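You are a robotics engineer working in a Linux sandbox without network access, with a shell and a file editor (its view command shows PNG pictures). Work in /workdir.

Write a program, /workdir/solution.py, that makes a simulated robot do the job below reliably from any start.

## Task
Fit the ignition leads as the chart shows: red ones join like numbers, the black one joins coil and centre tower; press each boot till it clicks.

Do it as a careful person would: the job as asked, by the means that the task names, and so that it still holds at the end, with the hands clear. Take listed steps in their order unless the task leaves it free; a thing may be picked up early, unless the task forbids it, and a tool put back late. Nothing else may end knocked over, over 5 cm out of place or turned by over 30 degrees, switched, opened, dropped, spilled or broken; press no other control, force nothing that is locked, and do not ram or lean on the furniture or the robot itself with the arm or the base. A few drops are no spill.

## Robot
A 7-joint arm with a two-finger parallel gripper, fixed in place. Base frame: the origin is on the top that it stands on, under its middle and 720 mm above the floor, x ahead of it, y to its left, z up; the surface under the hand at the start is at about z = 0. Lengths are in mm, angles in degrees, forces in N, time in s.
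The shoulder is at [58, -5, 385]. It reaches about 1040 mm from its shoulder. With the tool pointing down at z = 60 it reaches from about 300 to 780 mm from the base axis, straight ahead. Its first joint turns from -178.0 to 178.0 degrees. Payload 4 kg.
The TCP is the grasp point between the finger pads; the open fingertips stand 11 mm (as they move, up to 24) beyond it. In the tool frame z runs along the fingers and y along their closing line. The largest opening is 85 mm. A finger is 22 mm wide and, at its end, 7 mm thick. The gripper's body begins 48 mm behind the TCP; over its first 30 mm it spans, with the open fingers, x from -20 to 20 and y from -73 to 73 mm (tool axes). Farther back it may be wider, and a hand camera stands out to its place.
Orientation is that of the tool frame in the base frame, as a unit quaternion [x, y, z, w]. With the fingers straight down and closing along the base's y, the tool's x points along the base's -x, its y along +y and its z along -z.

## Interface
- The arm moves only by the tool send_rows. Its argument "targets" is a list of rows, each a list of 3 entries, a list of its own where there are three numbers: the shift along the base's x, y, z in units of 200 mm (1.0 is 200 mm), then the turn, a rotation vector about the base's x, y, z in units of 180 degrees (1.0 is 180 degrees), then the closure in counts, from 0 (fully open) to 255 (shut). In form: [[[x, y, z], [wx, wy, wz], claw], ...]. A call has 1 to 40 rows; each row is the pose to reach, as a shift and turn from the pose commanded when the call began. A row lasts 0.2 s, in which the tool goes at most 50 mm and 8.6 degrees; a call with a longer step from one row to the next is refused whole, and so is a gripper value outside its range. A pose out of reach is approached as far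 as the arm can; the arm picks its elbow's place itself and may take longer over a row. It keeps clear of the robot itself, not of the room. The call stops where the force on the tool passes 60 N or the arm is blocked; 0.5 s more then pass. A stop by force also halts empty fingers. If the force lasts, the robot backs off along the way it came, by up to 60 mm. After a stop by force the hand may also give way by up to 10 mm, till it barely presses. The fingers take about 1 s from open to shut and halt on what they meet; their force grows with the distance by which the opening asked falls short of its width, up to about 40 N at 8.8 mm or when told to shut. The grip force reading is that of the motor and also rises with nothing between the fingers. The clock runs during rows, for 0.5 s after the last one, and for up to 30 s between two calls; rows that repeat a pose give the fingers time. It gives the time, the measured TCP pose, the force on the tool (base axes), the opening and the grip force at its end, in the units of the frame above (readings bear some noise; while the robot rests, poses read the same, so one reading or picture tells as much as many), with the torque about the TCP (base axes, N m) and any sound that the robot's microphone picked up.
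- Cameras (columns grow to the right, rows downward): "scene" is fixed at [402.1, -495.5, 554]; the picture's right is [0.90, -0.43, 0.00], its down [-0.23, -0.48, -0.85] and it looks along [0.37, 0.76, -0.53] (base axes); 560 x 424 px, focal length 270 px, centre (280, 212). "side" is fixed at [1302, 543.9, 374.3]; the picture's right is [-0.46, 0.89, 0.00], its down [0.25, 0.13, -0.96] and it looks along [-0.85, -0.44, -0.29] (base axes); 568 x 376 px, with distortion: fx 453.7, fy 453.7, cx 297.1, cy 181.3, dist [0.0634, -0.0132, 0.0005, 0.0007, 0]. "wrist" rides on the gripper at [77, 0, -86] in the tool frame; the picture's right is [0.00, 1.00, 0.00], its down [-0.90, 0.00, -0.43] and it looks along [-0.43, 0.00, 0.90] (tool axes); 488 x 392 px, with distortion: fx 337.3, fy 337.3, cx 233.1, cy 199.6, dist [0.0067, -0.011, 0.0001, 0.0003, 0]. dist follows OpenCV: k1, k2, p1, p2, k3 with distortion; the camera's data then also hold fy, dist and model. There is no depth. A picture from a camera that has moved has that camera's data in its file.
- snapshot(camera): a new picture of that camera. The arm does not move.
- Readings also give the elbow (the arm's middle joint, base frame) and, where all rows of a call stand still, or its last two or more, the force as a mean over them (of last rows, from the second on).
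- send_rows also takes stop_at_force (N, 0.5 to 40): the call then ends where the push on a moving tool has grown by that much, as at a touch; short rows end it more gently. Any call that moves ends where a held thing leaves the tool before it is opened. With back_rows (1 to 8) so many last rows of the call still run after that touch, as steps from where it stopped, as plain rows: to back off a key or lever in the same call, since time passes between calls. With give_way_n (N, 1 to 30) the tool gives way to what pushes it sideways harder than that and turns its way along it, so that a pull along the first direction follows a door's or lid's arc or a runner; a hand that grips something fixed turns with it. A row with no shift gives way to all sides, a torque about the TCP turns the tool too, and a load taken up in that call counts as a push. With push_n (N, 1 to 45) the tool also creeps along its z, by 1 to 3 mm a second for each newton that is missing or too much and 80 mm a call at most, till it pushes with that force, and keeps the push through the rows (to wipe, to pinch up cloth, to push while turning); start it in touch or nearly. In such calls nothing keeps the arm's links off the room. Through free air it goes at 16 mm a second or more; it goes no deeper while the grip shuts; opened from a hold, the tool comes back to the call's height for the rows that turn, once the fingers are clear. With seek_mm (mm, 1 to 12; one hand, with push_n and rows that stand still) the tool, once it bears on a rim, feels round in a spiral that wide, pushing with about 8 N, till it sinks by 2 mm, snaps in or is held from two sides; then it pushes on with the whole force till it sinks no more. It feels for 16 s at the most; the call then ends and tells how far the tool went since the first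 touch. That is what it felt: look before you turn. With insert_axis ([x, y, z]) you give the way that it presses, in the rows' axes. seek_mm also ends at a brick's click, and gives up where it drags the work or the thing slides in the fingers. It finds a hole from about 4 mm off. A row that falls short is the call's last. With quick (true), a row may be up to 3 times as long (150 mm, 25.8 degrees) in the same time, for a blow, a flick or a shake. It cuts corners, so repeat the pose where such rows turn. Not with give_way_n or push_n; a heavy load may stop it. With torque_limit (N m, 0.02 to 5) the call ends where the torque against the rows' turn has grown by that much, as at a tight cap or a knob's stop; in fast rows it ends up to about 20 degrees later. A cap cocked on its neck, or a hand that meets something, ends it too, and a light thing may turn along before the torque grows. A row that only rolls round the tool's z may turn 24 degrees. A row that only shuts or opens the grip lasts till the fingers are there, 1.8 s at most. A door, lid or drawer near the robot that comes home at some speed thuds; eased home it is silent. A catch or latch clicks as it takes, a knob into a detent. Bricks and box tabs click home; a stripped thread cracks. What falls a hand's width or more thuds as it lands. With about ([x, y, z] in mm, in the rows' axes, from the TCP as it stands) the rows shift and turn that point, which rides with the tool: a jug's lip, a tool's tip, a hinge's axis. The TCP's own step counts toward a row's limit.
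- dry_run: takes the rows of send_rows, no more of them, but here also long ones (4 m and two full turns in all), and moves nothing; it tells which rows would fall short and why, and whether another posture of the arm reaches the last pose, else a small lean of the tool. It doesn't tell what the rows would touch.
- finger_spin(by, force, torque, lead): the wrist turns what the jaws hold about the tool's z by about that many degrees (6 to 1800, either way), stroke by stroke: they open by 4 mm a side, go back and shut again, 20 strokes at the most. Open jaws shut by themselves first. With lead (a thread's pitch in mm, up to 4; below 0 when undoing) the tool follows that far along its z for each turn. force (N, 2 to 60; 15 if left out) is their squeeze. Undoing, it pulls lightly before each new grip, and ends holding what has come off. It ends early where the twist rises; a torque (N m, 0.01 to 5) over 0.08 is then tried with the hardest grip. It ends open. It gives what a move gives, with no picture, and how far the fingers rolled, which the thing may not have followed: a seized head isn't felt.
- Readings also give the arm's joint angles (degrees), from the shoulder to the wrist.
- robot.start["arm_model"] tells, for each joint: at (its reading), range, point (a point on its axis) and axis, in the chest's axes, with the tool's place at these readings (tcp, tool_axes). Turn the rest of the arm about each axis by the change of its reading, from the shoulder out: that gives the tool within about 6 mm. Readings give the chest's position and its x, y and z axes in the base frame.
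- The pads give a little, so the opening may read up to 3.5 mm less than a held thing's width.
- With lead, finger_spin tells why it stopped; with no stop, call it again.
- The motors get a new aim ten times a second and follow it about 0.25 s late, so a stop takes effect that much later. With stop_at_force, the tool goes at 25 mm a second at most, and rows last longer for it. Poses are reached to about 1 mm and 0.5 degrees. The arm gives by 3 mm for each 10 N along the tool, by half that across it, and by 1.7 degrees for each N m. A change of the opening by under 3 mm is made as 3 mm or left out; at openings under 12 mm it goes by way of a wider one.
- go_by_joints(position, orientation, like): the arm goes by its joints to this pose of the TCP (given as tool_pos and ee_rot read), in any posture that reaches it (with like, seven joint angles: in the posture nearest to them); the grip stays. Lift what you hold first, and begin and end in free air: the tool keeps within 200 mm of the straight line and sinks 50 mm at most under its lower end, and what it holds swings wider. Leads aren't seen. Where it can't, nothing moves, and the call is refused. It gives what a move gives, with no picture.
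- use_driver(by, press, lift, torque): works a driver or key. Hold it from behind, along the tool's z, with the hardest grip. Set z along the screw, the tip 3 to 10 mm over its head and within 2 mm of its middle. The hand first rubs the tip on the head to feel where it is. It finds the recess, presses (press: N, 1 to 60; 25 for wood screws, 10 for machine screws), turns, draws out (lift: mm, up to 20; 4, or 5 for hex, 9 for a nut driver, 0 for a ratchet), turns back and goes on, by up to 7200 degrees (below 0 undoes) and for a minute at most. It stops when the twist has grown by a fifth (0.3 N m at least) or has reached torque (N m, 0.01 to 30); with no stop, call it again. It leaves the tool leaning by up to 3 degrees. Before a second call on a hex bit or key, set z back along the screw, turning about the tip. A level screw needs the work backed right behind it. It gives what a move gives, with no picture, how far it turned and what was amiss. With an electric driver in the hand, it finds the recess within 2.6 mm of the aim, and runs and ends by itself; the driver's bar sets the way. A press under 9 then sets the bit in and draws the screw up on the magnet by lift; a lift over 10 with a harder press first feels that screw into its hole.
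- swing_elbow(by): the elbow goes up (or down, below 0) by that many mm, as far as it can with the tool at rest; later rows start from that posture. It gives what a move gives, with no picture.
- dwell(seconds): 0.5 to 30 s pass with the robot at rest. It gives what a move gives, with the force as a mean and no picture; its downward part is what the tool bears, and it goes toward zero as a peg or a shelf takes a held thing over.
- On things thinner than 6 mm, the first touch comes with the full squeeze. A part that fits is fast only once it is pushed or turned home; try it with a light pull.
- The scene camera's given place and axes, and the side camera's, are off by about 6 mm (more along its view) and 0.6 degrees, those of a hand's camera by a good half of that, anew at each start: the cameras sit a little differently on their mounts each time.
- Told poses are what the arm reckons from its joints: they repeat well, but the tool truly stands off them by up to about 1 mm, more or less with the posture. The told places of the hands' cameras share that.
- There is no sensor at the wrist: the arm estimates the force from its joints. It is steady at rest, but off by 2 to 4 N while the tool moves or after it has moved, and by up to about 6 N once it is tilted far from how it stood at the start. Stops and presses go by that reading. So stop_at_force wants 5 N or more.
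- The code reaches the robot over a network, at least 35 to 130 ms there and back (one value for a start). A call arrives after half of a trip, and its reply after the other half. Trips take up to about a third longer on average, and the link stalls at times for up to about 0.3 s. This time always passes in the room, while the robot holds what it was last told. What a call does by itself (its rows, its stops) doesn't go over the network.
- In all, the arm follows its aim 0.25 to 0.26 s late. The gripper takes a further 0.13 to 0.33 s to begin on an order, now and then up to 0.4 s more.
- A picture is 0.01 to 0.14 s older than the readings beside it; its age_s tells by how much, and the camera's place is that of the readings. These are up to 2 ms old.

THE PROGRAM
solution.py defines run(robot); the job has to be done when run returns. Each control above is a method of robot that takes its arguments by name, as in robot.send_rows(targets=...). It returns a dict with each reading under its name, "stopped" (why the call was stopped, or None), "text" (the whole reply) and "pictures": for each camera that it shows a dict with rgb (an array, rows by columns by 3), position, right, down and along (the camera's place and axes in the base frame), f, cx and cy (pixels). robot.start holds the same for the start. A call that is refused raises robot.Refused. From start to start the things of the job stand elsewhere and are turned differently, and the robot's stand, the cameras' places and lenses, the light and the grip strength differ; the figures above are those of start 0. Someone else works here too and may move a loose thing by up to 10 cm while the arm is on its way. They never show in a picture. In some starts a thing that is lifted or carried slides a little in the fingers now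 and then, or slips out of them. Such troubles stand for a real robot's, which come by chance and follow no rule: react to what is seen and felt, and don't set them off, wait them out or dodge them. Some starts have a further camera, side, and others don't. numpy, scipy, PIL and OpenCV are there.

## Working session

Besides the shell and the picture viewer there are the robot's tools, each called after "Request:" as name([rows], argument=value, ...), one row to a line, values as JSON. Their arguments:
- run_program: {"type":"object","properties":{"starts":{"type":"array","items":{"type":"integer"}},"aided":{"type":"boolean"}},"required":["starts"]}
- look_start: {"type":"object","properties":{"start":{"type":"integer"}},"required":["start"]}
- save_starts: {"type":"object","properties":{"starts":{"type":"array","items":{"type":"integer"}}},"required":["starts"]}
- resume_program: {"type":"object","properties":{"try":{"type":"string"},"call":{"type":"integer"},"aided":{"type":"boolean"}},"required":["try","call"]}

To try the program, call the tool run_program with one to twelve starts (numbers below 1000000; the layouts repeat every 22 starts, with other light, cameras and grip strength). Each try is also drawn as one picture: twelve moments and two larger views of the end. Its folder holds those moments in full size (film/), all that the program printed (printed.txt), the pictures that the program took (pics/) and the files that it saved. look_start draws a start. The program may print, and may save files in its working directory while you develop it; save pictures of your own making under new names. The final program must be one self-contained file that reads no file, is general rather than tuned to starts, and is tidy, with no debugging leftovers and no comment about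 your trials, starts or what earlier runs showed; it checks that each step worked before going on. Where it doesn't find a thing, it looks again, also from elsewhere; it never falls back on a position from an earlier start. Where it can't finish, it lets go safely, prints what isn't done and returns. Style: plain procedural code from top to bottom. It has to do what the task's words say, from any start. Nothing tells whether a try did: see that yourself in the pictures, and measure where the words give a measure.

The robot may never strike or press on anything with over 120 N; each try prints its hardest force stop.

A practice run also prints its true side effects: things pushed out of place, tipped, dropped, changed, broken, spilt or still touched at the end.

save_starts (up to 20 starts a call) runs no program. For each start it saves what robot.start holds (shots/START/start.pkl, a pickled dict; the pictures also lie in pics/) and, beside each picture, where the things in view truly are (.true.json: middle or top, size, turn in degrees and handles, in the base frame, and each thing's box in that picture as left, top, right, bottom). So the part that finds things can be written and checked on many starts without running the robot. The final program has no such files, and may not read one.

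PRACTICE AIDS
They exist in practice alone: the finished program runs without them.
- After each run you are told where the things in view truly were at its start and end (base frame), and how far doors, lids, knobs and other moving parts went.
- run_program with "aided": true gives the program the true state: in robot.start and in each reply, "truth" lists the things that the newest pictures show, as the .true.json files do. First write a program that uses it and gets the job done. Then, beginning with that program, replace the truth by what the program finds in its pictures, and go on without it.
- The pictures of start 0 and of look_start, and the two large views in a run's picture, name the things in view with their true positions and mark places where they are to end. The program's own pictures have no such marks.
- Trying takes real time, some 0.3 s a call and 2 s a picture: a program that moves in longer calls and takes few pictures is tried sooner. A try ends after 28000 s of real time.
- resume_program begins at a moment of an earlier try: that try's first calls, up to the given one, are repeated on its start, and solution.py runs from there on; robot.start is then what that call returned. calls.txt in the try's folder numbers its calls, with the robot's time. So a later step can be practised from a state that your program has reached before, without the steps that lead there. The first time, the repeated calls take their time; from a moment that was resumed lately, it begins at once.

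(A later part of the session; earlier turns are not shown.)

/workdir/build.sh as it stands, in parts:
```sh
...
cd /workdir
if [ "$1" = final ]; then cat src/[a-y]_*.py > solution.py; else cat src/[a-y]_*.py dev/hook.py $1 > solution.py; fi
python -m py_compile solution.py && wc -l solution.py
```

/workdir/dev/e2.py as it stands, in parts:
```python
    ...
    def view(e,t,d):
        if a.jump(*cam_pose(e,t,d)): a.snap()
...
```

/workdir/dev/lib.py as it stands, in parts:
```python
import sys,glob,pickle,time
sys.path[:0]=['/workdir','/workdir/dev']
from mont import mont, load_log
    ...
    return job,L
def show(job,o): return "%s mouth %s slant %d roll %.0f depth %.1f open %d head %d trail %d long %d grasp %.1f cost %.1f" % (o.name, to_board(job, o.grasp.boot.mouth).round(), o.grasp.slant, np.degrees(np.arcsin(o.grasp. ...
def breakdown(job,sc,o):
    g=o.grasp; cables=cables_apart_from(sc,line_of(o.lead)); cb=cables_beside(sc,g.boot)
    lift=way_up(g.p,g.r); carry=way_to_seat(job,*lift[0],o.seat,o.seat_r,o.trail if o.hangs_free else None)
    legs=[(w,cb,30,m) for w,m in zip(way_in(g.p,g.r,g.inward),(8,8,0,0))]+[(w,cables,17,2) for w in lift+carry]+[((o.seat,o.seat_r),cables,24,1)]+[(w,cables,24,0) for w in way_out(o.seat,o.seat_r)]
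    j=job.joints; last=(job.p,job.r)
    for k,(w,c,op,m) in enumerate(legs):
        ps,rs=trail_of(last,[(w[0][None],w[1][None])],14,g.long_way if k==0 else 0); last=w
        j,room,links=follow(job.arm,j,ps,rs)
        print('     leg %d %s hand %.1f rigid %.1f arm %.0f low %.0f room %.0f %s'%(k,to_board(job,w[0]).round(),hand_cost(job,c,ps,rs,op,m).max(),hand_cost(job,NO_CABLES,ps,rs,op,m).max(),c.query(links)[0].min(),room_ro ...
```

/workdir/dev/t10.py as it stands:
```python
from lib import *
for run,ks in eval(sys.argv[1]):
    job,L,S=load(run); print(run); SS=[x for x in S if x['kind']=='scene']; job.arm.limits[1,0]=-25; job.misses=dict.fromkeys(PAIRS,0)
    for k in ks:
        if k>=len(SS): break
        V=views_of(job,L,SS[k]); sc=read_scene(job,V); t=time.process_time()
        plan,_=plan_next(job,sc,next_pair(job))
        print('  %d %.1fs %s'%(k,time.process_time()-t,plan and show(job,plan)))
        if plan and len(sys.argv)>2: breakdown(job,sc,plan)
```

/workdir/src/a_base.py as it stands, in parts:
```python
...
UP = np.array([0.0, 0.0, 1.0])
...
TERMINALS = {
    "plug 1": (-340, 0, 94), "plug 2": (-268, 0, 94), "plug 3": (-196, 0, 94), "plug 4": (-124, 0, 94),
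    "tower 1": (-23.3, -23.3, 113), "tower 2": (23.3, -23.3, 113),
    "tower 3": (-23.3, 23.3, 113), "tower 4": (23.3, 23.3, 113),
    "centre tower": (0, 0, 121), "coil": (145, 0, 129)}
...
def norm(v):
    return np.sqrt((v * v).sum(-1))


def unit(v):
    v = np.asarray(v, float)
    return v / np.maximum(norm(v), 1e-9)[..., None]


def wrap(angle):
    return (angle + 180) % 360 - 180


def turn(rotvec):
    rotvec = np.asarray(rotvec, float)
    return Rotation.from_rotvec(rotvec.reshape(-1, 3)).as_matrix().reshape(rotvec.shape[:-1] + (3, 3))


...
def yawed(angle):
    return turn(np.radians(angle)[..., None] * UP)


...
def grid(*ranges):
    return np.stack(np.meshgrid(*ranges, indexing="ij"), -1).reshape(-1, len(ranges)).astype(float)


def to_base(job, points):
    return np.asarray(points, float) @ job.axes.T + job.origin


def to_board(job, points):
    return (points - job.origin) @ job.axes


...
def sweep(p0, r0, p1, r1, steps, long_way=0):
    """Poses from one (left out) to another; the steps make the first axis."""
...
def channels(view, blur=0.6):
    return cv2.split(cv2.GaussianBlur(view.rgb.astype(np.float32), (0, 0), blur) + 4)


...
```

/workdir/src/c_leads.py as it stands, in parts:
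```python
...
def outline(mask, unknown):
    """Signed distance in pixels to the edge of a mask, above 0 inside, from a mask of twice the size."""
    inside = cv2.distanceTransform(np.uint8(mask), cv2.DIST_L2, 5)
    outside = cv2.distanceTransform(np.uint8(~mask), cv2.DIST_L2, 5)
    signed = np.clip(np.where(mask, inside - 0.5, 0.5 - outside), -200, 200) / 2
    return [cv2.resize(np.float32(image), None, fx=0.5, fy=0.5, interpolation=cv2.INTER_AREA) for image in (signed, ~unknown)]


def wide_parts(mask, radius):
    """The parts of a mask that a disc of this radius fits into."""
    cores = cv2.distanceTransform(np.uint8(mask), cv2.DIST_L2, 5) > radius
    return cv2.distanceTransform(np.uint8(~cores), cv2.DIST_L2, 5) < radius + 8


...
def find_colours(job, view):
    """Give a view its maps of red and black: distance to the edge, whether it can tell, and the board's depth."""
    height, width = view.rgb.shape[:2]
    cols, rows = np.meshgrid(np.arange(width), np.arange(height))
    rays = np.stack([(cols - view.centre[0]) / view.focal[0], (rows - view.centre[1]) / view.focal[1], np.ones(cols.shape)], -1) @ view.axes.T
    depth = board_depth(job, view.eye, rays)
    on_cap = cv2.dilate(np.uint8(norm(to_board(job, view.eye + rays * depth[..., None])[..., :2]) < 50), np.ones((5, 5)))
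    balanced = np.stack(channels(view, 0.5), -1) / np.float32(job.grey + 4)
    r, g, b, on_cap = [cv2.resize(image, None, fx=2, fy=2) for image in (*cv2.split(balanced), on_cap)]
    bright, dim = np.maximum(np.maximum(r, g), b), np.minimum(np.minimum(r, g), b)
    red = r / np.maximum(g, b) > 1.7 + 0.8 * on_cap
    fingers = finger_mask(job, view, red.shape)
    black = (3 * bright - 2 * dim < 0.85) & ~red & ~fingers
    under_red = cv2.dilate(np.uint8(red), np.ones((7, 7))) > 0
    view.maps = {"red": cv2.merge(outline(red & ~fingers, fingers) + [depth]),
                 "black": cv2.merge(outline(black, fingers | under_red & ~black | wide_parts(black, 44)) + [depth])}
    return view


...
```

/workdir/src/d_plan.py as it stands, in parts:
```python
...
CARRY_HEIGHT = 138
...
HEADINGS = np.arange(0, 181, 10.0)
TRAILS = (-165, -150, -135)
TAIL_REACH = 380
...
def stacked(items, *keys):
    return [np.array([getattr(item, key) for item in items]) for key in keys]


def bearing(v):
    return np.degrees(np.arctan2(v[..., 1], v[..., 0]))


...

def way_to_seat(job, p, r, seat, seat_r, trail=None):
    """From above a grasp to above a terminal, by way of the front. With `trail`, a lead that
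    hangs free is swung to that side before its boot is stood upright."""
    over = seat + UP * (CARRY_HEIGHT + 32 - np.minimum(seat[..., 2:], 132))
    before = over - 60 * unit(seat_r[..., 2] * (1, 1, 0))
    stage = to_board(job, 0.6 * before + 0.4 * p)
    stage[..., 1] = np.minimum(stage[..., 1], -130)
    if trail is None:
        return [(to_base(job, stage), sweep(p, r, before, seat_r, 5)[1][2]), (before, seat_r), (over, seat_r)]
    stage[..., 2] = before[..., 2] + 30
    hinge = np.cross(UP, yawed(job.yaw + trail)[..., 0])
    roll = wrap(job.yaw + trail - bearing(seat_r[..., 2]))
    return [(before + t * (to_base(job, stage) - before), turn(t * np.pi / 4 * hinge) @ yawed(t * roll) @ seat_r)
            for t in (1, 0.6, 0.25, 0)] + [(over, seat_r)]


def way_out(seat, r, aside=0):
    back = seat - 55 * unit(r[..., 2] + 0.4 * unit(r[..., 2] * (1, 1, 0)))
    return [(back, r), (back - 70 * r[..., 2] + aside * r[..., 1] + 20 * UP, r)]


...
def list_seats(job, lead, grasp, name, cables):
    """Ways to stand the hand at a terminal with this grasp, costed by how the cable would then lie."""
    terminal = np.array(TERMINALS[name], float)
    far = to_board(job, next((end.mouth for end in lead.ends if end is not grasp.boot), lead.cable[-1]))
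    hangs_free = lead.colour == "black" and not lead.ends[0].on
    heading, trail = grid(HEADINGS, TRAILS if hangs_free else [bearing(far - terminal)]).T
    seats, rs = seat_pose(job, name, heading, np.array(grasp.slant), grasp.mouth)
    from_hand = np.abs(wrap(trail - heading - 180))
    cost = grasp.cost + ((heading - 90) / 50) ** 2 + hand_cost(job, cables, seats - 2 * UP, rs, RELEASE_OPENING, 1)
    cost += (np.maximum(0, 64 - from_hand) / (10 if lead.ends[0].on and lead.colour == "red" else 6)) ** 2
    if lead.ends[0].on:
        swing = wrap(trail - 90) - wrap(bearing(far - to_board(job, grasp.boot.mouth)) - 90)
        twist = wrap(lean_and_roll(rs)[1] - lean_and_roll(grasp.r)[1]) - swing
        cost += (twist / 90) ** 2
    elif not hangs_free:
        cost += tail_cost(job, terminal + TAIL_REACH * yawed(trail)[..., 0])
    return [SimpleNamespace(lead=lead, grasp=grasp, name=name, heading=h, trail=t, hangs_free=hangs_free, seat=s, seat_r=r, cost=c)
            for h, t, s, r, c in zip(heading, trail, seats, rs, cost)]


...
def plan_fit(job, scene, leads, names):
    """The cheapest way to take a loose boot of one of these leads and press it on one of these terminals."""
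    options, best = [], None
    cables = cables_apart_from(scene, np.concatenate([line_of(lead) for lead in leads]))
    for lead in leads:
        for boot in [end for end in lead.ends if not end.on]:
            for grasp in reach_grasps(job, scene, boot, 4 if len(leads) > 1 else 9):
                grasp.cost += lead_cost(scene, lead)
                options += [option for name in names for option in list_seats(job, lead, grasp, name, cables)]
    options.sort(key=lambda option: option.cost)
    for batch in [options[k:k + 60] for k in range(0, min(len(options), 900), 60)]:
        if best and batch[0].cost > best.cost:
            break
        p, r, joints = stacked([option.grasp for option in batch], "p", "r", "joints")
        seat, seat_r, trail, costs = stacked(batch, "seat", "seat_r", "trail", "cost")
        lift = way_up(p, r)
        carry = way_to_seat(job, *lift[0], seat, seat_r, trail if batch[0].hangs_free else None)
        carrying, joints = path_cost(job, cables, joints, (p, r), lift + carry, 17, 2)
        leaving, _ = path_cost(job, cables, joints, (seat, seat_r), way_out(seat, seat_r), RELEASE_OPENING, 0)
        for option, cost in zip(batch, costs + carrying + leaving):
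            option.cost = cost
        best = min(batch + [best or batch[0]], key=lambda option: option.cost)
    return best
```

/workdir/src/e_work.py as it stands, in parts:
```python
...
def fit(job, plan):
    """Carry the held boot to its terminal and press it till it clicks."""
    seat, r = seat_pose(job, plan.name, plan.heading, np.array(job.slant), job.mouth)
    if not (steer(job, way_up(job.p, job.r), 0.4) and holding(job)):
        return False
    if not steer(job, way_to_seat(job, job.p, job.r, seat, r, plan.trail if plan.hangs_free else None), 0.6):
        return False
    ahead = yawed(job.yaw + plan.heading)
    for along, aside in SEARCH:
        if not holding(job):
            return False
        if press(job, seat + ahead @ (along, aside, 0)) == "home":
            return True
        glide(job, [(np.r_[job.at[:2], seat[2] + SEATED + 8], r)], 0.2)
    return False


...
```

```bash
cd /workdir && cat > dev/ed.py <<'EOF'
def sub(f,a,b):
    s=open(f).read(); assert s.count(a)==1,(f,a,s.count(a)); open(f,'w').write(s.replace(a,b))
def between(f,a,b,new):
    s=open(f).read(); i=s.index(a); j=s.index(b,i) if b else len(s); open(f,'w').write(s[:i]+new+s[j:])
A,B,C,D,E,H=['/workdir/'+x for x in ('src/a_base.py','src/b_board.py','src/c_leads.py','src/d_plan.py','src/e_work.py','dev/hook.py')]
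EOF
python - <<'EOF'
exec(open('dev/ed.py').read())
sub(C,'''    on_cap = cv2.dilate(np.uint8(norm(to_board(job, view.eye + rays * depth[..., None])[..., :2]) < 50), np.ones((5, 5)))
    balanced = np.stack(channels(view, 0.5), -1) / np.float32(job.grey + 4)
    r, g, b, on_cap = [cv2.resize(image, None, fx=2, fy=2) for image in (*cv2.split(balanced), on_cap)]
''','''    behind = to_board(job, view.eye + rays * depth[..., None])[..., :2]
    parts = [cv2.dilate(np.uint8(norm(behind - TERMINALS[name][:2]) < 50), np.ones((5, 5))) for name in ("centre tower", "coil")]
    balanced = np.stack(channels(view, 0.5), -1) / np.float32(job.grey + 4)
    r, g, b, on_cap, on_coil = [cv2.resize(image, None, fx=2, fy=2) for image in (*cv2.split(balanced), *parts)]
''')
sub(C,'''    view.maps = {"red": cv2.merge(outline(red & ~fingers, fingers) + [depth]),
                 "black": cv2.merge(outline(black, fingers | under_red & ~black | wide_parts(black, 44)) + [depth])}
''','''    dark_ground = wide_parts(black, 44) | black & (on_coil > 0)
    view.maps = {"red": cv2.merge(outline(red & ~fingers, fingers) + [depth]),
                 "black": cv2.merge(outline(black, fingers | under_red & ~black | dark_ground) + [depth])}
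''')
between(D,'def way_to_seat','def way_out','''def way_to_seat(job, p, r, seat, seat_r, trail=None, early=0):
    """From above a grasp to above a terminal, by way of the front. With `trail`, a lead that hangs
    free is swung to that side; the hand then rolls round its boot, early or while standing it upright."""
    over = seat + UP * (CARRY_HEIGHT + 32 - np.minimum(seat[..., 2:], 132))
    before = over - 60 * unit(seat_r[..., 2] * (1, 1, 0))
    stage = to_board(job, 0.6 * before + 0.4 * p)
    stage[..., 1] = np.minimum(stage[..., 1], -130)
    if trail is None:
        return [(to_base(job, stage), sweep(p, r, before, seat_r, 5)[1][2]), (before, seat_r), (over, seat_r)]
    stage[..., 2] = before[..., 2] + 30
    hinge = np.cross(UP, yawed(job.yaw + trail)[..., 0])
    roll = wrap(job.yaw + trail - bearing(seat_r[..., 2]))
    return [(before + t * (to_base(job, stage) - before),
             turn(np.asarray(t ** (1 - 0.7 * early))[..., None] * np.pi / 4 * hinge) @ yawed(t ** (1 + early) * roll) @ seat_r)
            for t in (1, 0.7, 0.3, 0)] + [(over, seat_r)]


''')
sub(D,'''    heading, trail = grid(HEADINGS, TRAILS if hangs_free else [bearing(far - terminal)]).T
''','''    heading, trail, early = (grid(HEADINGS, TRAILS, (0, 1)) if hangs_free else grid(HEADINGS, [bearing(far - terminal)], [0])).T
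''')
sub(D,'''    return [SimpleNamespace(lead=lead, grasp=grasp, name=name, heading=h, trail=t, hangs_free=hangs_free, seat=s, seat_r=r, cost=c)
            for h, t, s, r, c in zip(heading, trail, seats, rs, cost)]''','''    return [SimpleNamespace(lead=lead, grasp=grasp, name=name, hangs_free=hangs_free, heading=heading[k], trail=trail[k],
                            early=early[k], seat=seats[k], seat_r=rs[k], cost=cost[k]) for k in range(len(cost))]''')
sub(D,'''        seat, seat_r, trail, costs = stacked(batch, "seat", "seat_r", "trail", "cost")
''','''        seat, seat_r, trail, early, costs = stacked(batch, "seat", "seat_r", "trail", "early", "cost")
''')
sub(D,'trail if batch[0].hangs_free else None)','trail if batch[0].hangs_free else None, early)')
sub(D,'TRAILS = (-165, -150, -135)','TRAILS = (-165, -145)')
sub(E,'plan.trail if plan.hangs_free else None)','plan.trail if plan.hangs_free else None, plan.early)')
sub('dev/lib.py','o.trail if o.hangs_free else None)','o.trail if o.hangs_free else None,o.early)')
sub('dev/lib.py','trail %d long','trail %d e%d long'); sub('dev/lib.py','o.trail, o.grasp.long_way','o.trail, o.early, o.grasp.long_way')
sub(H,'trail %d long','trail %d e%d long'); sub(H,'o.trail, o.grasp.long_way','o.trail, o.early, o.grasp.long_way')
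EOF
export OMP_NUM_THREADS=1 OPENBLAS_NUM_THREADS=1; python dev/t10.py "[('014_start6',[4]),('014_start10',[4]),('014_start11',[5]),('014_start19',[5])]" 1 &  python dev/t10.py "[('014_start0',[4]),('014_start12',[4,5]),('014_start15',[4]),('014_start7',[4,5,6]),('014_start11',[4]),('014_start19',[4]),('014_start2',[8,9,10])]" > /tmp/b.txt; wait; cat /tmp/b.txt
```

```text
014_start6
  4 0.6s centre tower mouth [234. -98.   8.] slant 35 roll 0 depth 6.5 open 30 head 70 trail -165 e1 long 0 grasp 4.3 cost 11.2
     leg 0 [ 119. -100.  200.] hand 0.2 rigid 0.0 arm 249 low 324 room 22 [ 21.  44.  -9.  95. -35.  10.  53.]
     leg 1 [ 160. -100.   93.] hand 1.8 rigid 0.0 arm 151 low 339 room 50 [ 20.  59. -14.  87. -34.   1.  56.]
     leg 2 [205. -99.  47.] hand 1.4 rigid 0.0 arm 87 low 314 room 59 [ 25.  67.  -9.  76. -35.   5.  54.]
     leg 3 [205. -99.  27.] hand 0.0 rigid 0.0 arm 73 low 298 room 56 [ 24.  70. -11.  75. -34.   3.  55.]
     leg 4 [205. -99. 110.] hand 0.1 rigid 0.1 arm 82 low 309 room 58 [ 27.  60.  -4.  77. -36.  11.  51.]
     leg 5 [  66. -130.  200.] hand 0.0 rigid 0.0 arm 143 low 314 room 34 [ 38.  61.  23.  46. -14.  83.  37.]
     leg 6 [  38. -113.  191.] hand 0.0 rigid 0.0 arm 141 low 335 room 8 [ 14.  77.  10.  28. -44. 109.   4.]
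     leg 7 [  1. -91. 179.] hand 0.0 rigid 0.0 arm 150 low 346 room 12 [  3.  70.   5.  73. -65.  91.  -3.]
     leg 8 [-27. -74. 170.] hand 0.0 rigid 0.0 arm 182 low 342 room 28 [ 12.  60.  15.  84. -62.  82. -30.]
     leg 9 [ -6. -18. 170.] hand 0.0 rigid 0.0 arm 199 low 341 room 36 [ 17.  58.  13.  88. -66.  77. -31.]
     leg 10 [ -6. -18. 131.] hand 0.0 rigid 0.0 arm 185 low 342 room 41 [ 17.  63.  12.  87. -67.  75. -28.]
     leg 11 [-23. -64. 154.] hand 0.0 rigid 0.0 arm 187 low 342 room 37 [ 13.  61.  14.  85. -63.  80. -29.]
     leg 12 [ -43. -118.  214.] hand 0.0 rigid 0.0 arm 197 low 341 room 28 [  8.  57.  17.  80. -59.  89. -34.]
014_start10
  4 0.6s centre tower mouth [192. -85.   8.] slant 35 roll -12 depth 4.5 open 23 head 70 trail -165 e1 long 0 grasp 16.1 cost 28.0
     leg 0 [  79. -116.  199.] hand 0.0 rigid 0.0 arm 268 low 339 room 22 [  8.  44. -16.  98. -51.  19.  72.]
     leg 1 [ 119. -104.   93.] hand 0.0 rigid 0.0 arm 218 low 339 room 48 [  6.  61. -24.  91. -54.   7.  80.]
     leg 2 [165. -94.  48.] hand 6.6 rigid 0.0 arm 169 low 341 room 55 [ 13.  68. -20.  81. -54.   9.  78.]
     leg 3 [165. -89.  29.] hand 2.3 rigid 0.0 arm 157 low 325 room 56 [ 12.  70. -22.  81. -54.   7.  80.]
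     leg 4 [165. -89. 110.] hand 6.1 rigid 0.0 arm 164 low 335 room 58 [ 17.  59. -13.  83. -54.  16.  71.]
     leg 5 [  49. -130.  200.] hand 0.0 rigid 0.0 arm 204 low 306 room 37 [ 40.  59.  27.  53. -17.  80.  40.]
     leg 6 [  26. -114.  191.] hand 0.0 rigid 0.0 arm 172 low 321 room 9 [ 15.  74.  15.  35. -47. 108.   8.]
     leg 7 [ -5. -92. 179.] hand 0.0 rigid 0.0 arm 178 low 346 room 13 [  5.  70.  10.  74. -68.  93.  -0.]
     leg 8 [-28. -76. 170.] hand 0.0 rigid 0.0 arm 204 low 342 room 25 [ 15.  60.  20.  84. -65.  85. -29.]
     leg 9 [ -7. -19. 170.] hand 0.0 rigid 0.0 arm 214 low 341 room 33 [ 20.  59.  18.  89. -68.  80. -29.]
     leg 10 [ -7. -19. 130.] hand 0.1 rigid 0.0 arm 200 low 342 room 38 [ 20.  63.  17.  88. -70.  78. -26.]
     leg 11 [-24. -66. 153.] hand 0.0 rigid 0.0 arm 202 low 343 room 34 [ 15.  62.  19.  85. -66.  83. -28.]
     leg 12 [ -44. -120.  213.] hand 0.0 rigid 0.0 arm 212 low 341 room 26 [ 11.  58.  22.  80. -61.  91. -32.]
014_start11
  5 0.4s coil mouth [-232.  -12.   86.] slant 45 roll 24 depth 6.5 open 30 head 50 trail 180 e0 long 0 grasp 3.1 cost 19.2
     leg 0 [-205.  -83.  304.] hand 0.0 rigid 0.0 arm 271 low 262 room 20 [ 39.  31.  46. 100. -32.  84. -88.]
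     leg 1 [-212.  -54.  190.] hand 0.0 rigid 0.0 arm 271 low 265 room 33 [ 39.  40.  41. 112. -41.  68. -79.]
     leg 2 [-231.  -34.  129.] hand 0.0 rigid 0.0 arm 231 low 299 room 27 [ 37.  46.  36. 118. -49.  58. -71.]
     leg 3 [-221.  -22.  118.] hand 0.0 rigid 0.0 arm 217 low 300 room 27 [ 39.  47.  35. 118. -51.  57. -71.]
     leg 4 [-221.  -22.  148.] hand 0.0 rigid 0.0 arm 225 low 300 room 27 [ 40.  43.  37. 118. -47.  60. -75.]
     leg 5 [ -31. -130.  166.] hand 3.1 rigid 0.0 arm 237 low 304 room 29 [ 22.  53.  28.  87. -59.  71. -61.]
     leg 6 [ 95. -59. 178.] hand 3.8 rigid 0.0 arm 224 low 340 room 46 [ 25.  56.  18.  83. -73.  63. -52.]
     leg 7 [134. -13. 178.] hand 4.9 rigid 0.0 arm 192 low 340 room 54 [ 30.  57.  18.  80. -75.  60. -57.]
     leg 8 [134. -13. 140.] hand 3.0 rigid 0.0 arm 168 low 341 room 57 [ 30.  61.  16.  79. -77.  58. -53.]
     leg 9 [104. -49. 170.] hand 1.1 rigid 0.0 arm 179 low 341 room 55 [ 26.  57.  18.  82. -74.  62. -52.]
     leg 10 [ 72. -87. 240.] hand 2.0 rigid 0.0 arm 221 low 339 room 48 [ 23.  49.  21.  83. -69.  69. -56.]
014_start19
  5 0.2s coil mouth [-221.  -13.  114.] slant 25 roll 32 depth 6.5 open 30 head 90 trail 180 e0 long 0 grasp 3.3 cost 5.8
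     leg 0 [-216. -148.  283.] hand 0.0 rigid 0.0 arm 153 low 339 room 14 [ -2.  79.  77.  32. -21. 103.  41.]
     leg 1 [-213.  -92.  190.] hand 0.0 rigid 0.0 arm 129 low 355 room 16 [  0.  84.  76.  48. -24.  87.  42.]
     leg 2 [-217.  -47.  147.] hand 0.0 rigid 0.0 arm 107 low 359 room 31 [ -1.  87.  75.  53. -25.  80.  43.]
     leg 3 [-210.  -29.  141.] hand 0.0 rigid 0.0 arm 99 low 360 room 39 [ -1.  87.  74.  57. -25.  76.  44.]
     leg 4 [-210.  -29.  171.] hand 0.0 rigid 0.0 arm 102 low 359 room 40 [ -1.  85.  75.  58. -24.  77.  46.]
     leg 5 [   3. -130.  173.] hand 0.1 rigid 0.0 arm 97 low 356 room 41 [ 32.  81.  70.  91. -17.  71.  60.]
     leg 6 [145. -79. 175.] hand 0.4 rigid 0.0 arm 214 low 320 room 28 [ 47.  78.  62. 117. -14.  59.  69.]
     leg 7 [145. -19. 175.] hand 0.0 rigid 0.0 arm 267 low 297 room 19 [ 43.  78.  62. 126. -14.  47.  72.]
     leg 8 [145. -19. 137.] hand 0.0 rigid 0.0 arm 260 low 299 room 20 [ 41.  82.  58. 124. -18.  45.  70.]
     leg 9 [145. -71. 154.] hand 0.0 rigid 0.0 arm 268 low 305 room 23 [ 46.  80.  60. 117. -16.  57.  68.]
     leg 10 [ 145. -135.  204.] hand 0.0 rigid 0.0 arm 294 low 322 room 29 [ 50.  75.  65. 109. -11.  71.  67.]
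014_start0
  4 0.5s centre tower mouth [ 198. -124.    8.] slant 35 roll 0 depth 6.5 open 30 head 80 trail -165 e1 long 0 grasp 1.0 cost 6.0
014_start12
  4 0.4s centre tower mouth [-160.  -45.   12.] slant 25 roll 24 depth 4.5 open 30 head 100 trail -145 e1 long 0 grasp 42.0 cost 69.0
  5 0.3s centre tower mouth [-160.  -46.   12.] slant 25 roll 24 depth 4.5 open 30 head 110 trail -145 e1 long 0 grasp 37.0 cost 47.4
014_start15
  4 0.3s centre tower mouth [ 192. -149.    8.] slant 45 roll 12 depth 4.5 open 23 head 80 trail -165 e0 long 0 grasp 10.1 cost 10.7
014_start7
  4 0.3s centre tower mouth [-148. -101.    8.] slant 15 roll 0 depth 6.5 open 30 head 80 trail -165 e1 long 0 grasp 4.1 cost 11.5
  5 0.2s coil mouth [-223.  -10.  115.] slant 25 roll 36 depth 6.5 open 30 head 110 trail 180 e0 long 0 grasp 3.3 cost 6.0
  6 0.2s coil mouth [-235.   -9.   82.] slant 35 roll 34 depth 6.5 open 30 head 100 trail 180 e0 long 0 grasp 2.0 cost 9.6
014_start11
  4 0.5s centre tower mouth [209. -90.   8.] slant 55 roll -12 depth 4.5 open 30 head 80 trail -165 e0 long 0 grasp 11.4 cost 25.0
014_start19
  4 0.3s centre tower mouth [-214. -101.    8.] slant 25 roll 0 depth 6.5 open 30 head 100 trail -165 e0 long 0 grasp 2.0 cost 11.7
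014_start2
  8 0.3s centre tower mouth [-141. -100.    8.] slant 15 roll 0 depth 6.5 open 30 head 80 trail -165 e1 long 0 grasp 6.1 cost 17.7
  9 0.4s centre tower mouth [222. -94.   8.] slant 55 roll -12 depth 4.5 open 30 head 90 trail -165 e1 long 0 grasp 6.2 cost 11.1
  10 0.2s coil mouth [-224.  -12.  113.] slant 25 roll 39 depth 6.5 open 30 head 100 trail 180 e0 long 0 grasp 3.6 cost 6.1
```

```bash
cd /workdir && ls && wc -l src/*.py dev/hook.py && cat build.sh && ls runs | tail -20
```

```text
__pycache__
build.sh
dev
m.png
m2.png
m_scene.png
m_side.png
m_wrist.png
mont.py
pics
runs
shots
solution.py
src
start0
truth.txt
  316 src/a_base.py
   51 src/b_board.py
  326 src/c_leads.py
  244 src/d_plan.py
  319 src/e_work.py
   79 dev/hook.py
 1335 total
#!/bin/sh
cd /workdir
if [ "$1" = final ]; then cat src/[a-y]_*.py > solution.py; else cat src/[a-y]_*.py dev/hook.py $1 > solution.py; fi
python -m py_compile solution.py && wc -l solution.py
013_start2
013_start3
013_start4
013_start5
013_start6
013_start7
013_start8
014_start0
014_start1
014_start10
014_start11
014_start12
014_start15
014_start19
014_start2
014_start20
014_start4
014_start6
014_start7
015_start6
```

```bash
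cd /workdir && cat src/a_base.py
```

```text
"""Fit four red ignition leads and the black coil lead, pressing each boot on till it clicks.

Lengths are in mm and angles in degrees. Board frame: the origin is on the bench under the middle
of the distributor cap, u runs from the plugs to the coil, v from the front to the chart.
"""
from types import SimpleNamespace

import cv2
import numpy as np
from scipy.optimize import least_squares
from scipy.spatial import cKDTree
from scipy.spatial.transform import Rotation

UP = np.array([0.0, 0.0, 1.0])
TOOL_DOWN = np.diag([1.0, -1.0, -1.0])

# The engine board, in its own frame.
TERMINALS = {
    "plug 1": (-340, 0, 94), "plug 2": (-268, 0, 94), "plug 3": (-196, 0, 94), "plug 4": (-124, 0, 94),
    "tower 1": (-23.3, -23.3, 113), "tower 2": (23.3, -23.3, 113),
    "tower 3": (-23.3, 23.3, 113), "tower 4": (23.3, 23.3, 113),
    "centre tower": (0, 0, 121), "coil": (145, 0, 129)}
# From the back of the cap to its front, so that no fitted boot stands in the hand's way.
PAIRS = [("tower 4", "plug 4"), ("tower 3", "plug 3"), ("centre tower", "coil"), ("tower 2", "plug 2"), ("tower 1", "plug 1")]
PLATE_TOP = 8.5
LABELS = [(u, -48, 12) for u in (-340, -268, -196, -124)] + [(u, v, 10) for u in (-54.5, 54.5) for v in (-48, 48)]
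BOXES = [((-405, -62, 0), (211, 62, PLATE_TOP)), ((-377, -29, 0), (-89, 29, 42))]
CYLINDERS = [(0, 0, 47, 35, 86), (0, 0, 28, 0, 35), (145, 0, 28, 0, 102)]

# The robot's own stand, in the base frame.
STAND_BOXES = [((-97, -125, 58), (118, 218, 102))]
STAND_CYLINDERS = [(0, 0, 112, 0, 60), (-60, 175, 35, 100, 1200), (60, 0, 60, 100, 440)]


# ---------------------------------------------------------------- geometry

def norm(v):
    return np.sqrt((v * v).sum(-1))


def unit(v):
    v = np.asarray(v, float)
    return v / np.maximum(norm(v), 1e-9)[..., None]


def wrap(angle):
    return (angle + 180) % 360 - 180


def turn(rotvec):
    rotvec = np.asarray(rotvec, float)
    return Rotation.from_rotvec(rotvec.reshape(-1, 3)).as_matrix().reshape(rotvec.shape[:-1] + (3, 3))


def turn_between(r_from, r_to):
    r = r_to @ np.swapaxes(r_from, -1, -2)
    return Rotation.from_matrix(r.reshape(-1, 3, 3)).as_rotvec().reshape(r.shape[:-2] + (3,))


def apply(r, v):
    return (r @ v[..., None])[..., 0]


def yawed(angle):
    return turn(np.radians(angle)[..., None] * UP)


def across(axis):
    """Two unit vectors square to the axis and to each other; the first is level."""
    first = unit(np.cross(axis, [1e-4, 2e-4, 1.0]))
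    return first, np.cross(axis, first)


def grid(*ranges):
    return np.stack(np.meshgrid(*ranges, indexing="ij"), -1).reshape(-1, len(ranges)).astype(float)


def to_base(job, points):
    return np.asarray(points, float) @ job.axes.T + job.origin


def to_board(job, points):
    return (points - job.origin) @ job.axes


def lean_and_roll(r):
    """Split a tool orientation into its lean from straight down and its roll about the vertical."""
    axis = np.cross(-UP, r[..., 2])
    lean = unit(axis) * np.arctan2(norm(axis), -r[..., 2, 2])[..., None]
    x = apply(turn(-lean), r[..., 0])
    return lean, np.degrees(np.arctan2(x[..., 1], x[..., 0]))


def sweep(p0, r0, p1, r1, steps, long_way=0):
    """Poses from one (left out) to another; the steps make the first axis."""
    (lean0, roll0), (lean1, roll1) = lean_and_roll(r0), lean_and_roll(r1)
    roll = wrap(roll1 - roll0)
    roll = roll - 360 * np.sign(roll) * long_way
    shape = np.broadcast_shapes(p0.shape[:-1], p1.shape[:-1], roll.shape)
    t = (np.arange(1, steps + 1) / steps).reshape((-1,) + (1,) * len(shape)) + np.zeros(shape)
    return (p0 + t[..., None] * (p1 - p0),
            turn(lean0 + t[..., None] * (lean1 - lean0)) @ yawed(roll0 + t * roll) @ TOOL_DOWN)


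# ---------------------------------------------------------------- the arm

def read_arm(start):
    model = start["arm_model"]
    chest, axes = np.array(start["chest position"]), unit(model["axis"])
    skews = np.array([np.cross(np.eye(3), a) for a in axes])
    limits = np.array(model["range"])
    limits[1, 0] = -25  # the upper arm is not to lean back toward the wall
    return SimpleNamespace(at=np.array(model["at"]), limits=limits, axes=axes, skews=skews,
                           points=np.array(model["point"]) + chest, tcp=np.array(model["tcp"]) + chest,
                           tool=np.array(model["tool_axes"]).T)


def forward(arm, joints):
    """Tool pose, joint points and joint axes for many postures."""
    change = np.radians(joints - arm.at)[..., None, None]
    turns = np.eye(3) + np.sin(change) * arm.skews + (1 - np.cos(change)) * (arm.skews @ arm.skews)
    r, points, axes = turns[:, 0], [np.broadcast_to(arm.points[0], (len(joints), 3))], [turns[:, 0] @ arm.axes[0]]
    for j in range(1, 7):
        points.append(points[-1] + r @ (arm.points[j] - arm.points[j - 1]))
        axes.append(r @ arm.axes[j])
        r = r @ turns[:, j]
    return points[-1] + r @ (arm.tcp - arm.points[6]), r @ arm.tool, np.stack(points, 1), np.stack(axes, 1)


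def follow(arm, joints, ps, rs):
    """Predict the arm along paths, as it moves its joints least. Gives the last postures, the
    least room to a joint limit (below 0 when out of reach) and points on the upper arm and forearm."""
    joints = joints + np.zeros((ps.shape[1], 7))
    room, links = np.full(len(joints), 99.0), []
    for p_want, r_want in zip(ps, rs):
        for _ in range(3):
            p, r, points, axes = forward(arm, joints)
            error = np.concatenate([(p_want - p) / 1000, np.cross(r, r_want, axis=1).sum(2) / 2], 1)
            rates = np.concatenate([np.cross(axes, p[:, None] - points) / 1000, axes], 2)
            step = apply(rates, np.linalg.solve(np.swapaxes(rates, 1, 2) @ rates + 2e-5 * np.eye(6), error[..., None])[..., 0])
            joints = joints + np.degrees(step / np.maximum(1, np.abs(step).max(1, keepdims=True) / 0.4))
        room = np.minimum(room, np.minimum(joints - arm.limits[:, 0], arm.limits[:, 1] - joints).min(1))
        room[norm(error[:, :3]) > 0.006] = -50
        links.append(np.stack([points[:, 2], points[:, 3], (points[:, 3] + points[:, 5]) / 2], 1))
    return joints, room, np.array(links)


def note_reply(job, reply):
    job.reply = reply
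    job.joints = np.array(reply["joint angles"])
    job.at = np.array(reply["tool_pos"])
    job.at_r = Rotation.from_quat(reply["ee_rot"]).as_matrix()
    job.force = np.array(reply.get("mean force", reply["contact_force"]))
    job.heard = "snap" in reply["text"] or "click" in reply["text"]
    return not reply["stopped"] and "out of reach" not in reply["text"]


def rows_for(job, ps, rs):
    count = float(np.clip(round(254 - 3 * job.opening), 0, 255)) if job.opening > 0 else 255.0
    return [[((p - job.p) / 200).tolist(), (turn_between(job.r, r) / np.pi).tolist(), count] for p, r in zip(ps, rs)]


def send(job, ps, rs, **options):
    """Run through these poses, a row each. False if the arm was stopped or fell short."""
    while len(ps):
        far = np.flatnonzero(norm(turn_between(job.r, rs[:40])) > 2.9)
        n = far[0] if len(far) else min(40, len(ps))
        if not note_reply(job, job.robot.send_rows(targets=rows_for(job, ps[:n], rs[:n]), **options)):
            job.p, job.r = job.at, job.at_r
            return False
        job.p, job.r, ps, rs = ps[n - 1], rs[n - 1], ps[n:], rs[n:]
    return True


def glide(job, waypoints, pace=1.0, long_way=0, **options):
    """Move through (position, orientation) waypoints at a share of the top speed, and settle."""
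    p, r, ps, rs = job.p, job.r, [], []
    for k, (p_next, r_next) in enumerate(waypoints):
        way = long_way if k == 0 else 0
        swing = np.degrees(norm(turn_between(*[np.concatenate([r[None], sweep(p, r, p_next, r_next, 24, way)[1]])[s]
                                               for s in (slice(0, -1), slice(1, None))]))).max() * 24
        leg = sweep(p, r, p_next, r_next, int(max(norm(p_next - p) / 48, swing / 8.3) / pace) + 1, way)
        ps.append(leg[0])
        rs.append(leg[1])
        p, r = p_next, r_next
    return send(job, np.concatenate(ps + [p[None]]), np.concatenate(rs + [r[None]]), **options)


def shift(job, by, pace=1.0, **options):
    return glide(job, [(job.p + by, job.r)], pace, **options)


def set_fingers(job, opening):
    job.opening = opening
    send(job, np.array([job.p] * 2), np.array([job.r] * 2))


# ---------------------------------------------------------------- pictures

def as_view(picture):
    dist = picture.get("dist")
    return SimpleNamespace(rgb=picture["rgb"], eye=np.array(picture["position"], float),
                           axes=np.stack([picture["right"], picture["down"], picture["along"]], 1),
                           focal=(picture["f"], picture.get("fy", picture["f"])), centre=(picture["cx"], picture["cy"]),
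                           dist=[0, 0, 0, 0] if dist is None else [float(k) for k in dist])


def remounted(view, error):
    """The view with its camera shifted (mm) and turned (mrad) in its own axes."""
    return SimpleNamespace(**{**vars(view), "eye": view.eye + view.axes @ error[:3],
                              "axes": view.axes @ turn(error[3:] / 1000)})


def project(view, points, kind=np.float32):
    """Pixel columns, rows and depths of points."""
    local = (points.reshape(-1, 3) - view.eye).astype(kind) @ view.axes.astype(kind)
    depth = np.maximum(local[:, 2], 1e-3)
    x, y = local[:, 0] / depth, local[:, 1] / depth
    k1, k2, p1, p2 = view.dist[:4]
    r2 = np.minimum(x * x + y * y, 2)
    gain = 1 + r2 * (k1 + k2 * r2)
    x, y = x * gain + 2 * p1 * x * y + p2 * (r2 + 2 * x * x), y * gain + p1 * (r2 + 2 * y * y) + 2 * p2 * x * y
    return [a.reshape(points.shape[:-1]) for a in (view.focal[0] * x + view.centre[0], view.focal[1] * y + view.centre[1], depth)]


def lookup(image, cols, rows, outside=0.0):
    """Values of an image between its pixels."""
    count = cols.size
    maps = np.zeros((2, (count // 1024 + 1) * 1024), np.float32)
    maps[0, :count], maps[1, :count] = cols.ravel(), rows.ravel()
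    maps = np.clip(maps, -9, 9999).reshape(2, -1, 1024)
    values = cv2.remap(image, maps[0], maps[1], cv2.INTER_LINEAR, borderValue=(outside,) * 4)
    return values.reshape((-1,) + image.shape[2:])[:count].reshape(cols.shape + image.shape[2:])


def sample(view, image, points, outside=0.0):
    return lookup(image, *project(view, points)[:2], outside)


def ramp(value, zero, one):
    return np.clip((value - zero) / (one - zero), 0, 1)


def channels(view, blur=0.6):
    return cv2.split(cv2.GaussianBlur(view.rgb.astype(np.float32), (0, 0), blur) + 4)


def rough_colours(view):
    """How blue, how yellow and how red or brown each pixel is, from 0 to 1."""
    r, g, b = channels(view)
    return (ramp(b / r, 1.35, 1.75) * ramp(b / g, 1.05, 1.2),
            ramp(g / b, 1.25, 1.5) * ramp(r / g, 0.95, 1.05) * ramp(r / g, 1.9, 1.7),
            ramp(r / g, 1.55, 1.85) * ramp(g / b, 1.9, 1.6))


def camera_pose(job, eye, target, top):
    """Tool pose that puts the hand camera at eye, looking at target, with `top` up in the picture."""
    along = unit(target - eye)
    right = unit(np.cross(along, top))
    r = np.stack([right, np.cross(along, right), along], -1) @ job.camera_r.T
    return eye - r @ job.camera_p, r


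# ---------------------------------------------------------------- finding the board

def search_board(views):
    """Best match of a blue plate with a brown cap on a yellow bench: (score, x, y, yaw)."""
    cell = 8
    xs, ys = np.meshgrid(np.arange(-900, 1100, cell), np.arange(-1000, 1000, cell))
    plane = np.stack([xs, ys, np.full(xs.shape, PLATE_TOP)], -1)
    plate_like, cap_like = 0, 0
    for view in views:
        blue, yellow, brown = rough_colours(view)
        plate_like = plate_like + sample(view, blue - yellow / 2, plane)
        cap_like = cap_like + sample(view, brown, plane + 66 * UP)
    a, b = np.meshgrid(*[np.arange(-56, 57) * cell] * 2)
    disc = np.float32(np.hypot(a, b) < 40)
    cap_like = cv2.filter2D(cap_like, -1, disc / disc.sum())
    best = (-9, 0, 0, 0)
    for yaw in range(0, 360, 3):
        c, s = np.cos(np.radians(yaw)), np.sin(np.radians(yaw))
        u, v = a * c + b * s, b * c - a * s
        beyond = np.maximum(np.abs(u + 97) - 308, np.abs(v) - 62)
        bare = np.float32((beyond < 0) & ((u > -85) | (np.abs(v) > 30)) & (np.hypot(u, v) > 45))
        rim = np.float32((beyond > 4) & (beyond < 36))
        score = cv2.filter2D(plate_like, -1, bare / bare.sum() - rim / rim.sum()) + 0.6 * cap_like
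        k = score.argmax()
        best = max(best, (score.flat[k], xs.flat[k], ys.flat[k], yaw))
    return best


def place_board(job, x, y, yaw):
    job.origin, job.axes, job.yaw = np.array([x, y, 0.0]), yawed(yaw), yaw


def board_depth(job, eye, rays):
    """How far along each ray the first part of the board lies, in lengths of that ray."""
    eye, rays = to_board(job, eye), (rays @ job.axes + 1e-9).astype(np.float32)
    depth = np.full(rays.shape[:-1], 1e5, np.float32)
    flat = (rays[..., :2] ** 2).sum(-1)
    for low, high in BOXES[1:]:
        ends = np.float32(low - eye) / rays, np.float32(high - eye) / rays
        enter, leave = np.minimum(*ends).max(-1), np.maximum(*ends).min(-1)
        depth = np.where((enter < leave) & (enter > 0), np.minimum(depth, enter), depth)
    for u, v, radius, low, high in CYLINDERS + [(u, v, 6, 0, z) for u, v, z in TERMINALS.values()]:
        offset = np.float32((u, v) - eye[:2])
        middle = rays[..., :2] @ offset / flat
        chord = np.sqrt(np.maximum(middle ** 2 - (offset @ offset - radius ** 2) / flat, 0))
        ends = np.float32(low - eye[2]) / rays[..., 2], np.float32(high - eye[2]) / rays[..., 2]
        enter, leave = np.maximum(middle - chord, np.minimum(*ends)), np.minimum(middle + chord, np.maximum(*ends))
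        depth = np.where((enter < leave) & (enter > 0), np.minimum(depth, enter), depth)
    return depth


def hidden(job, view, points):
    return board_depth(job, view.eye, points - view.eye) < 0.99
```

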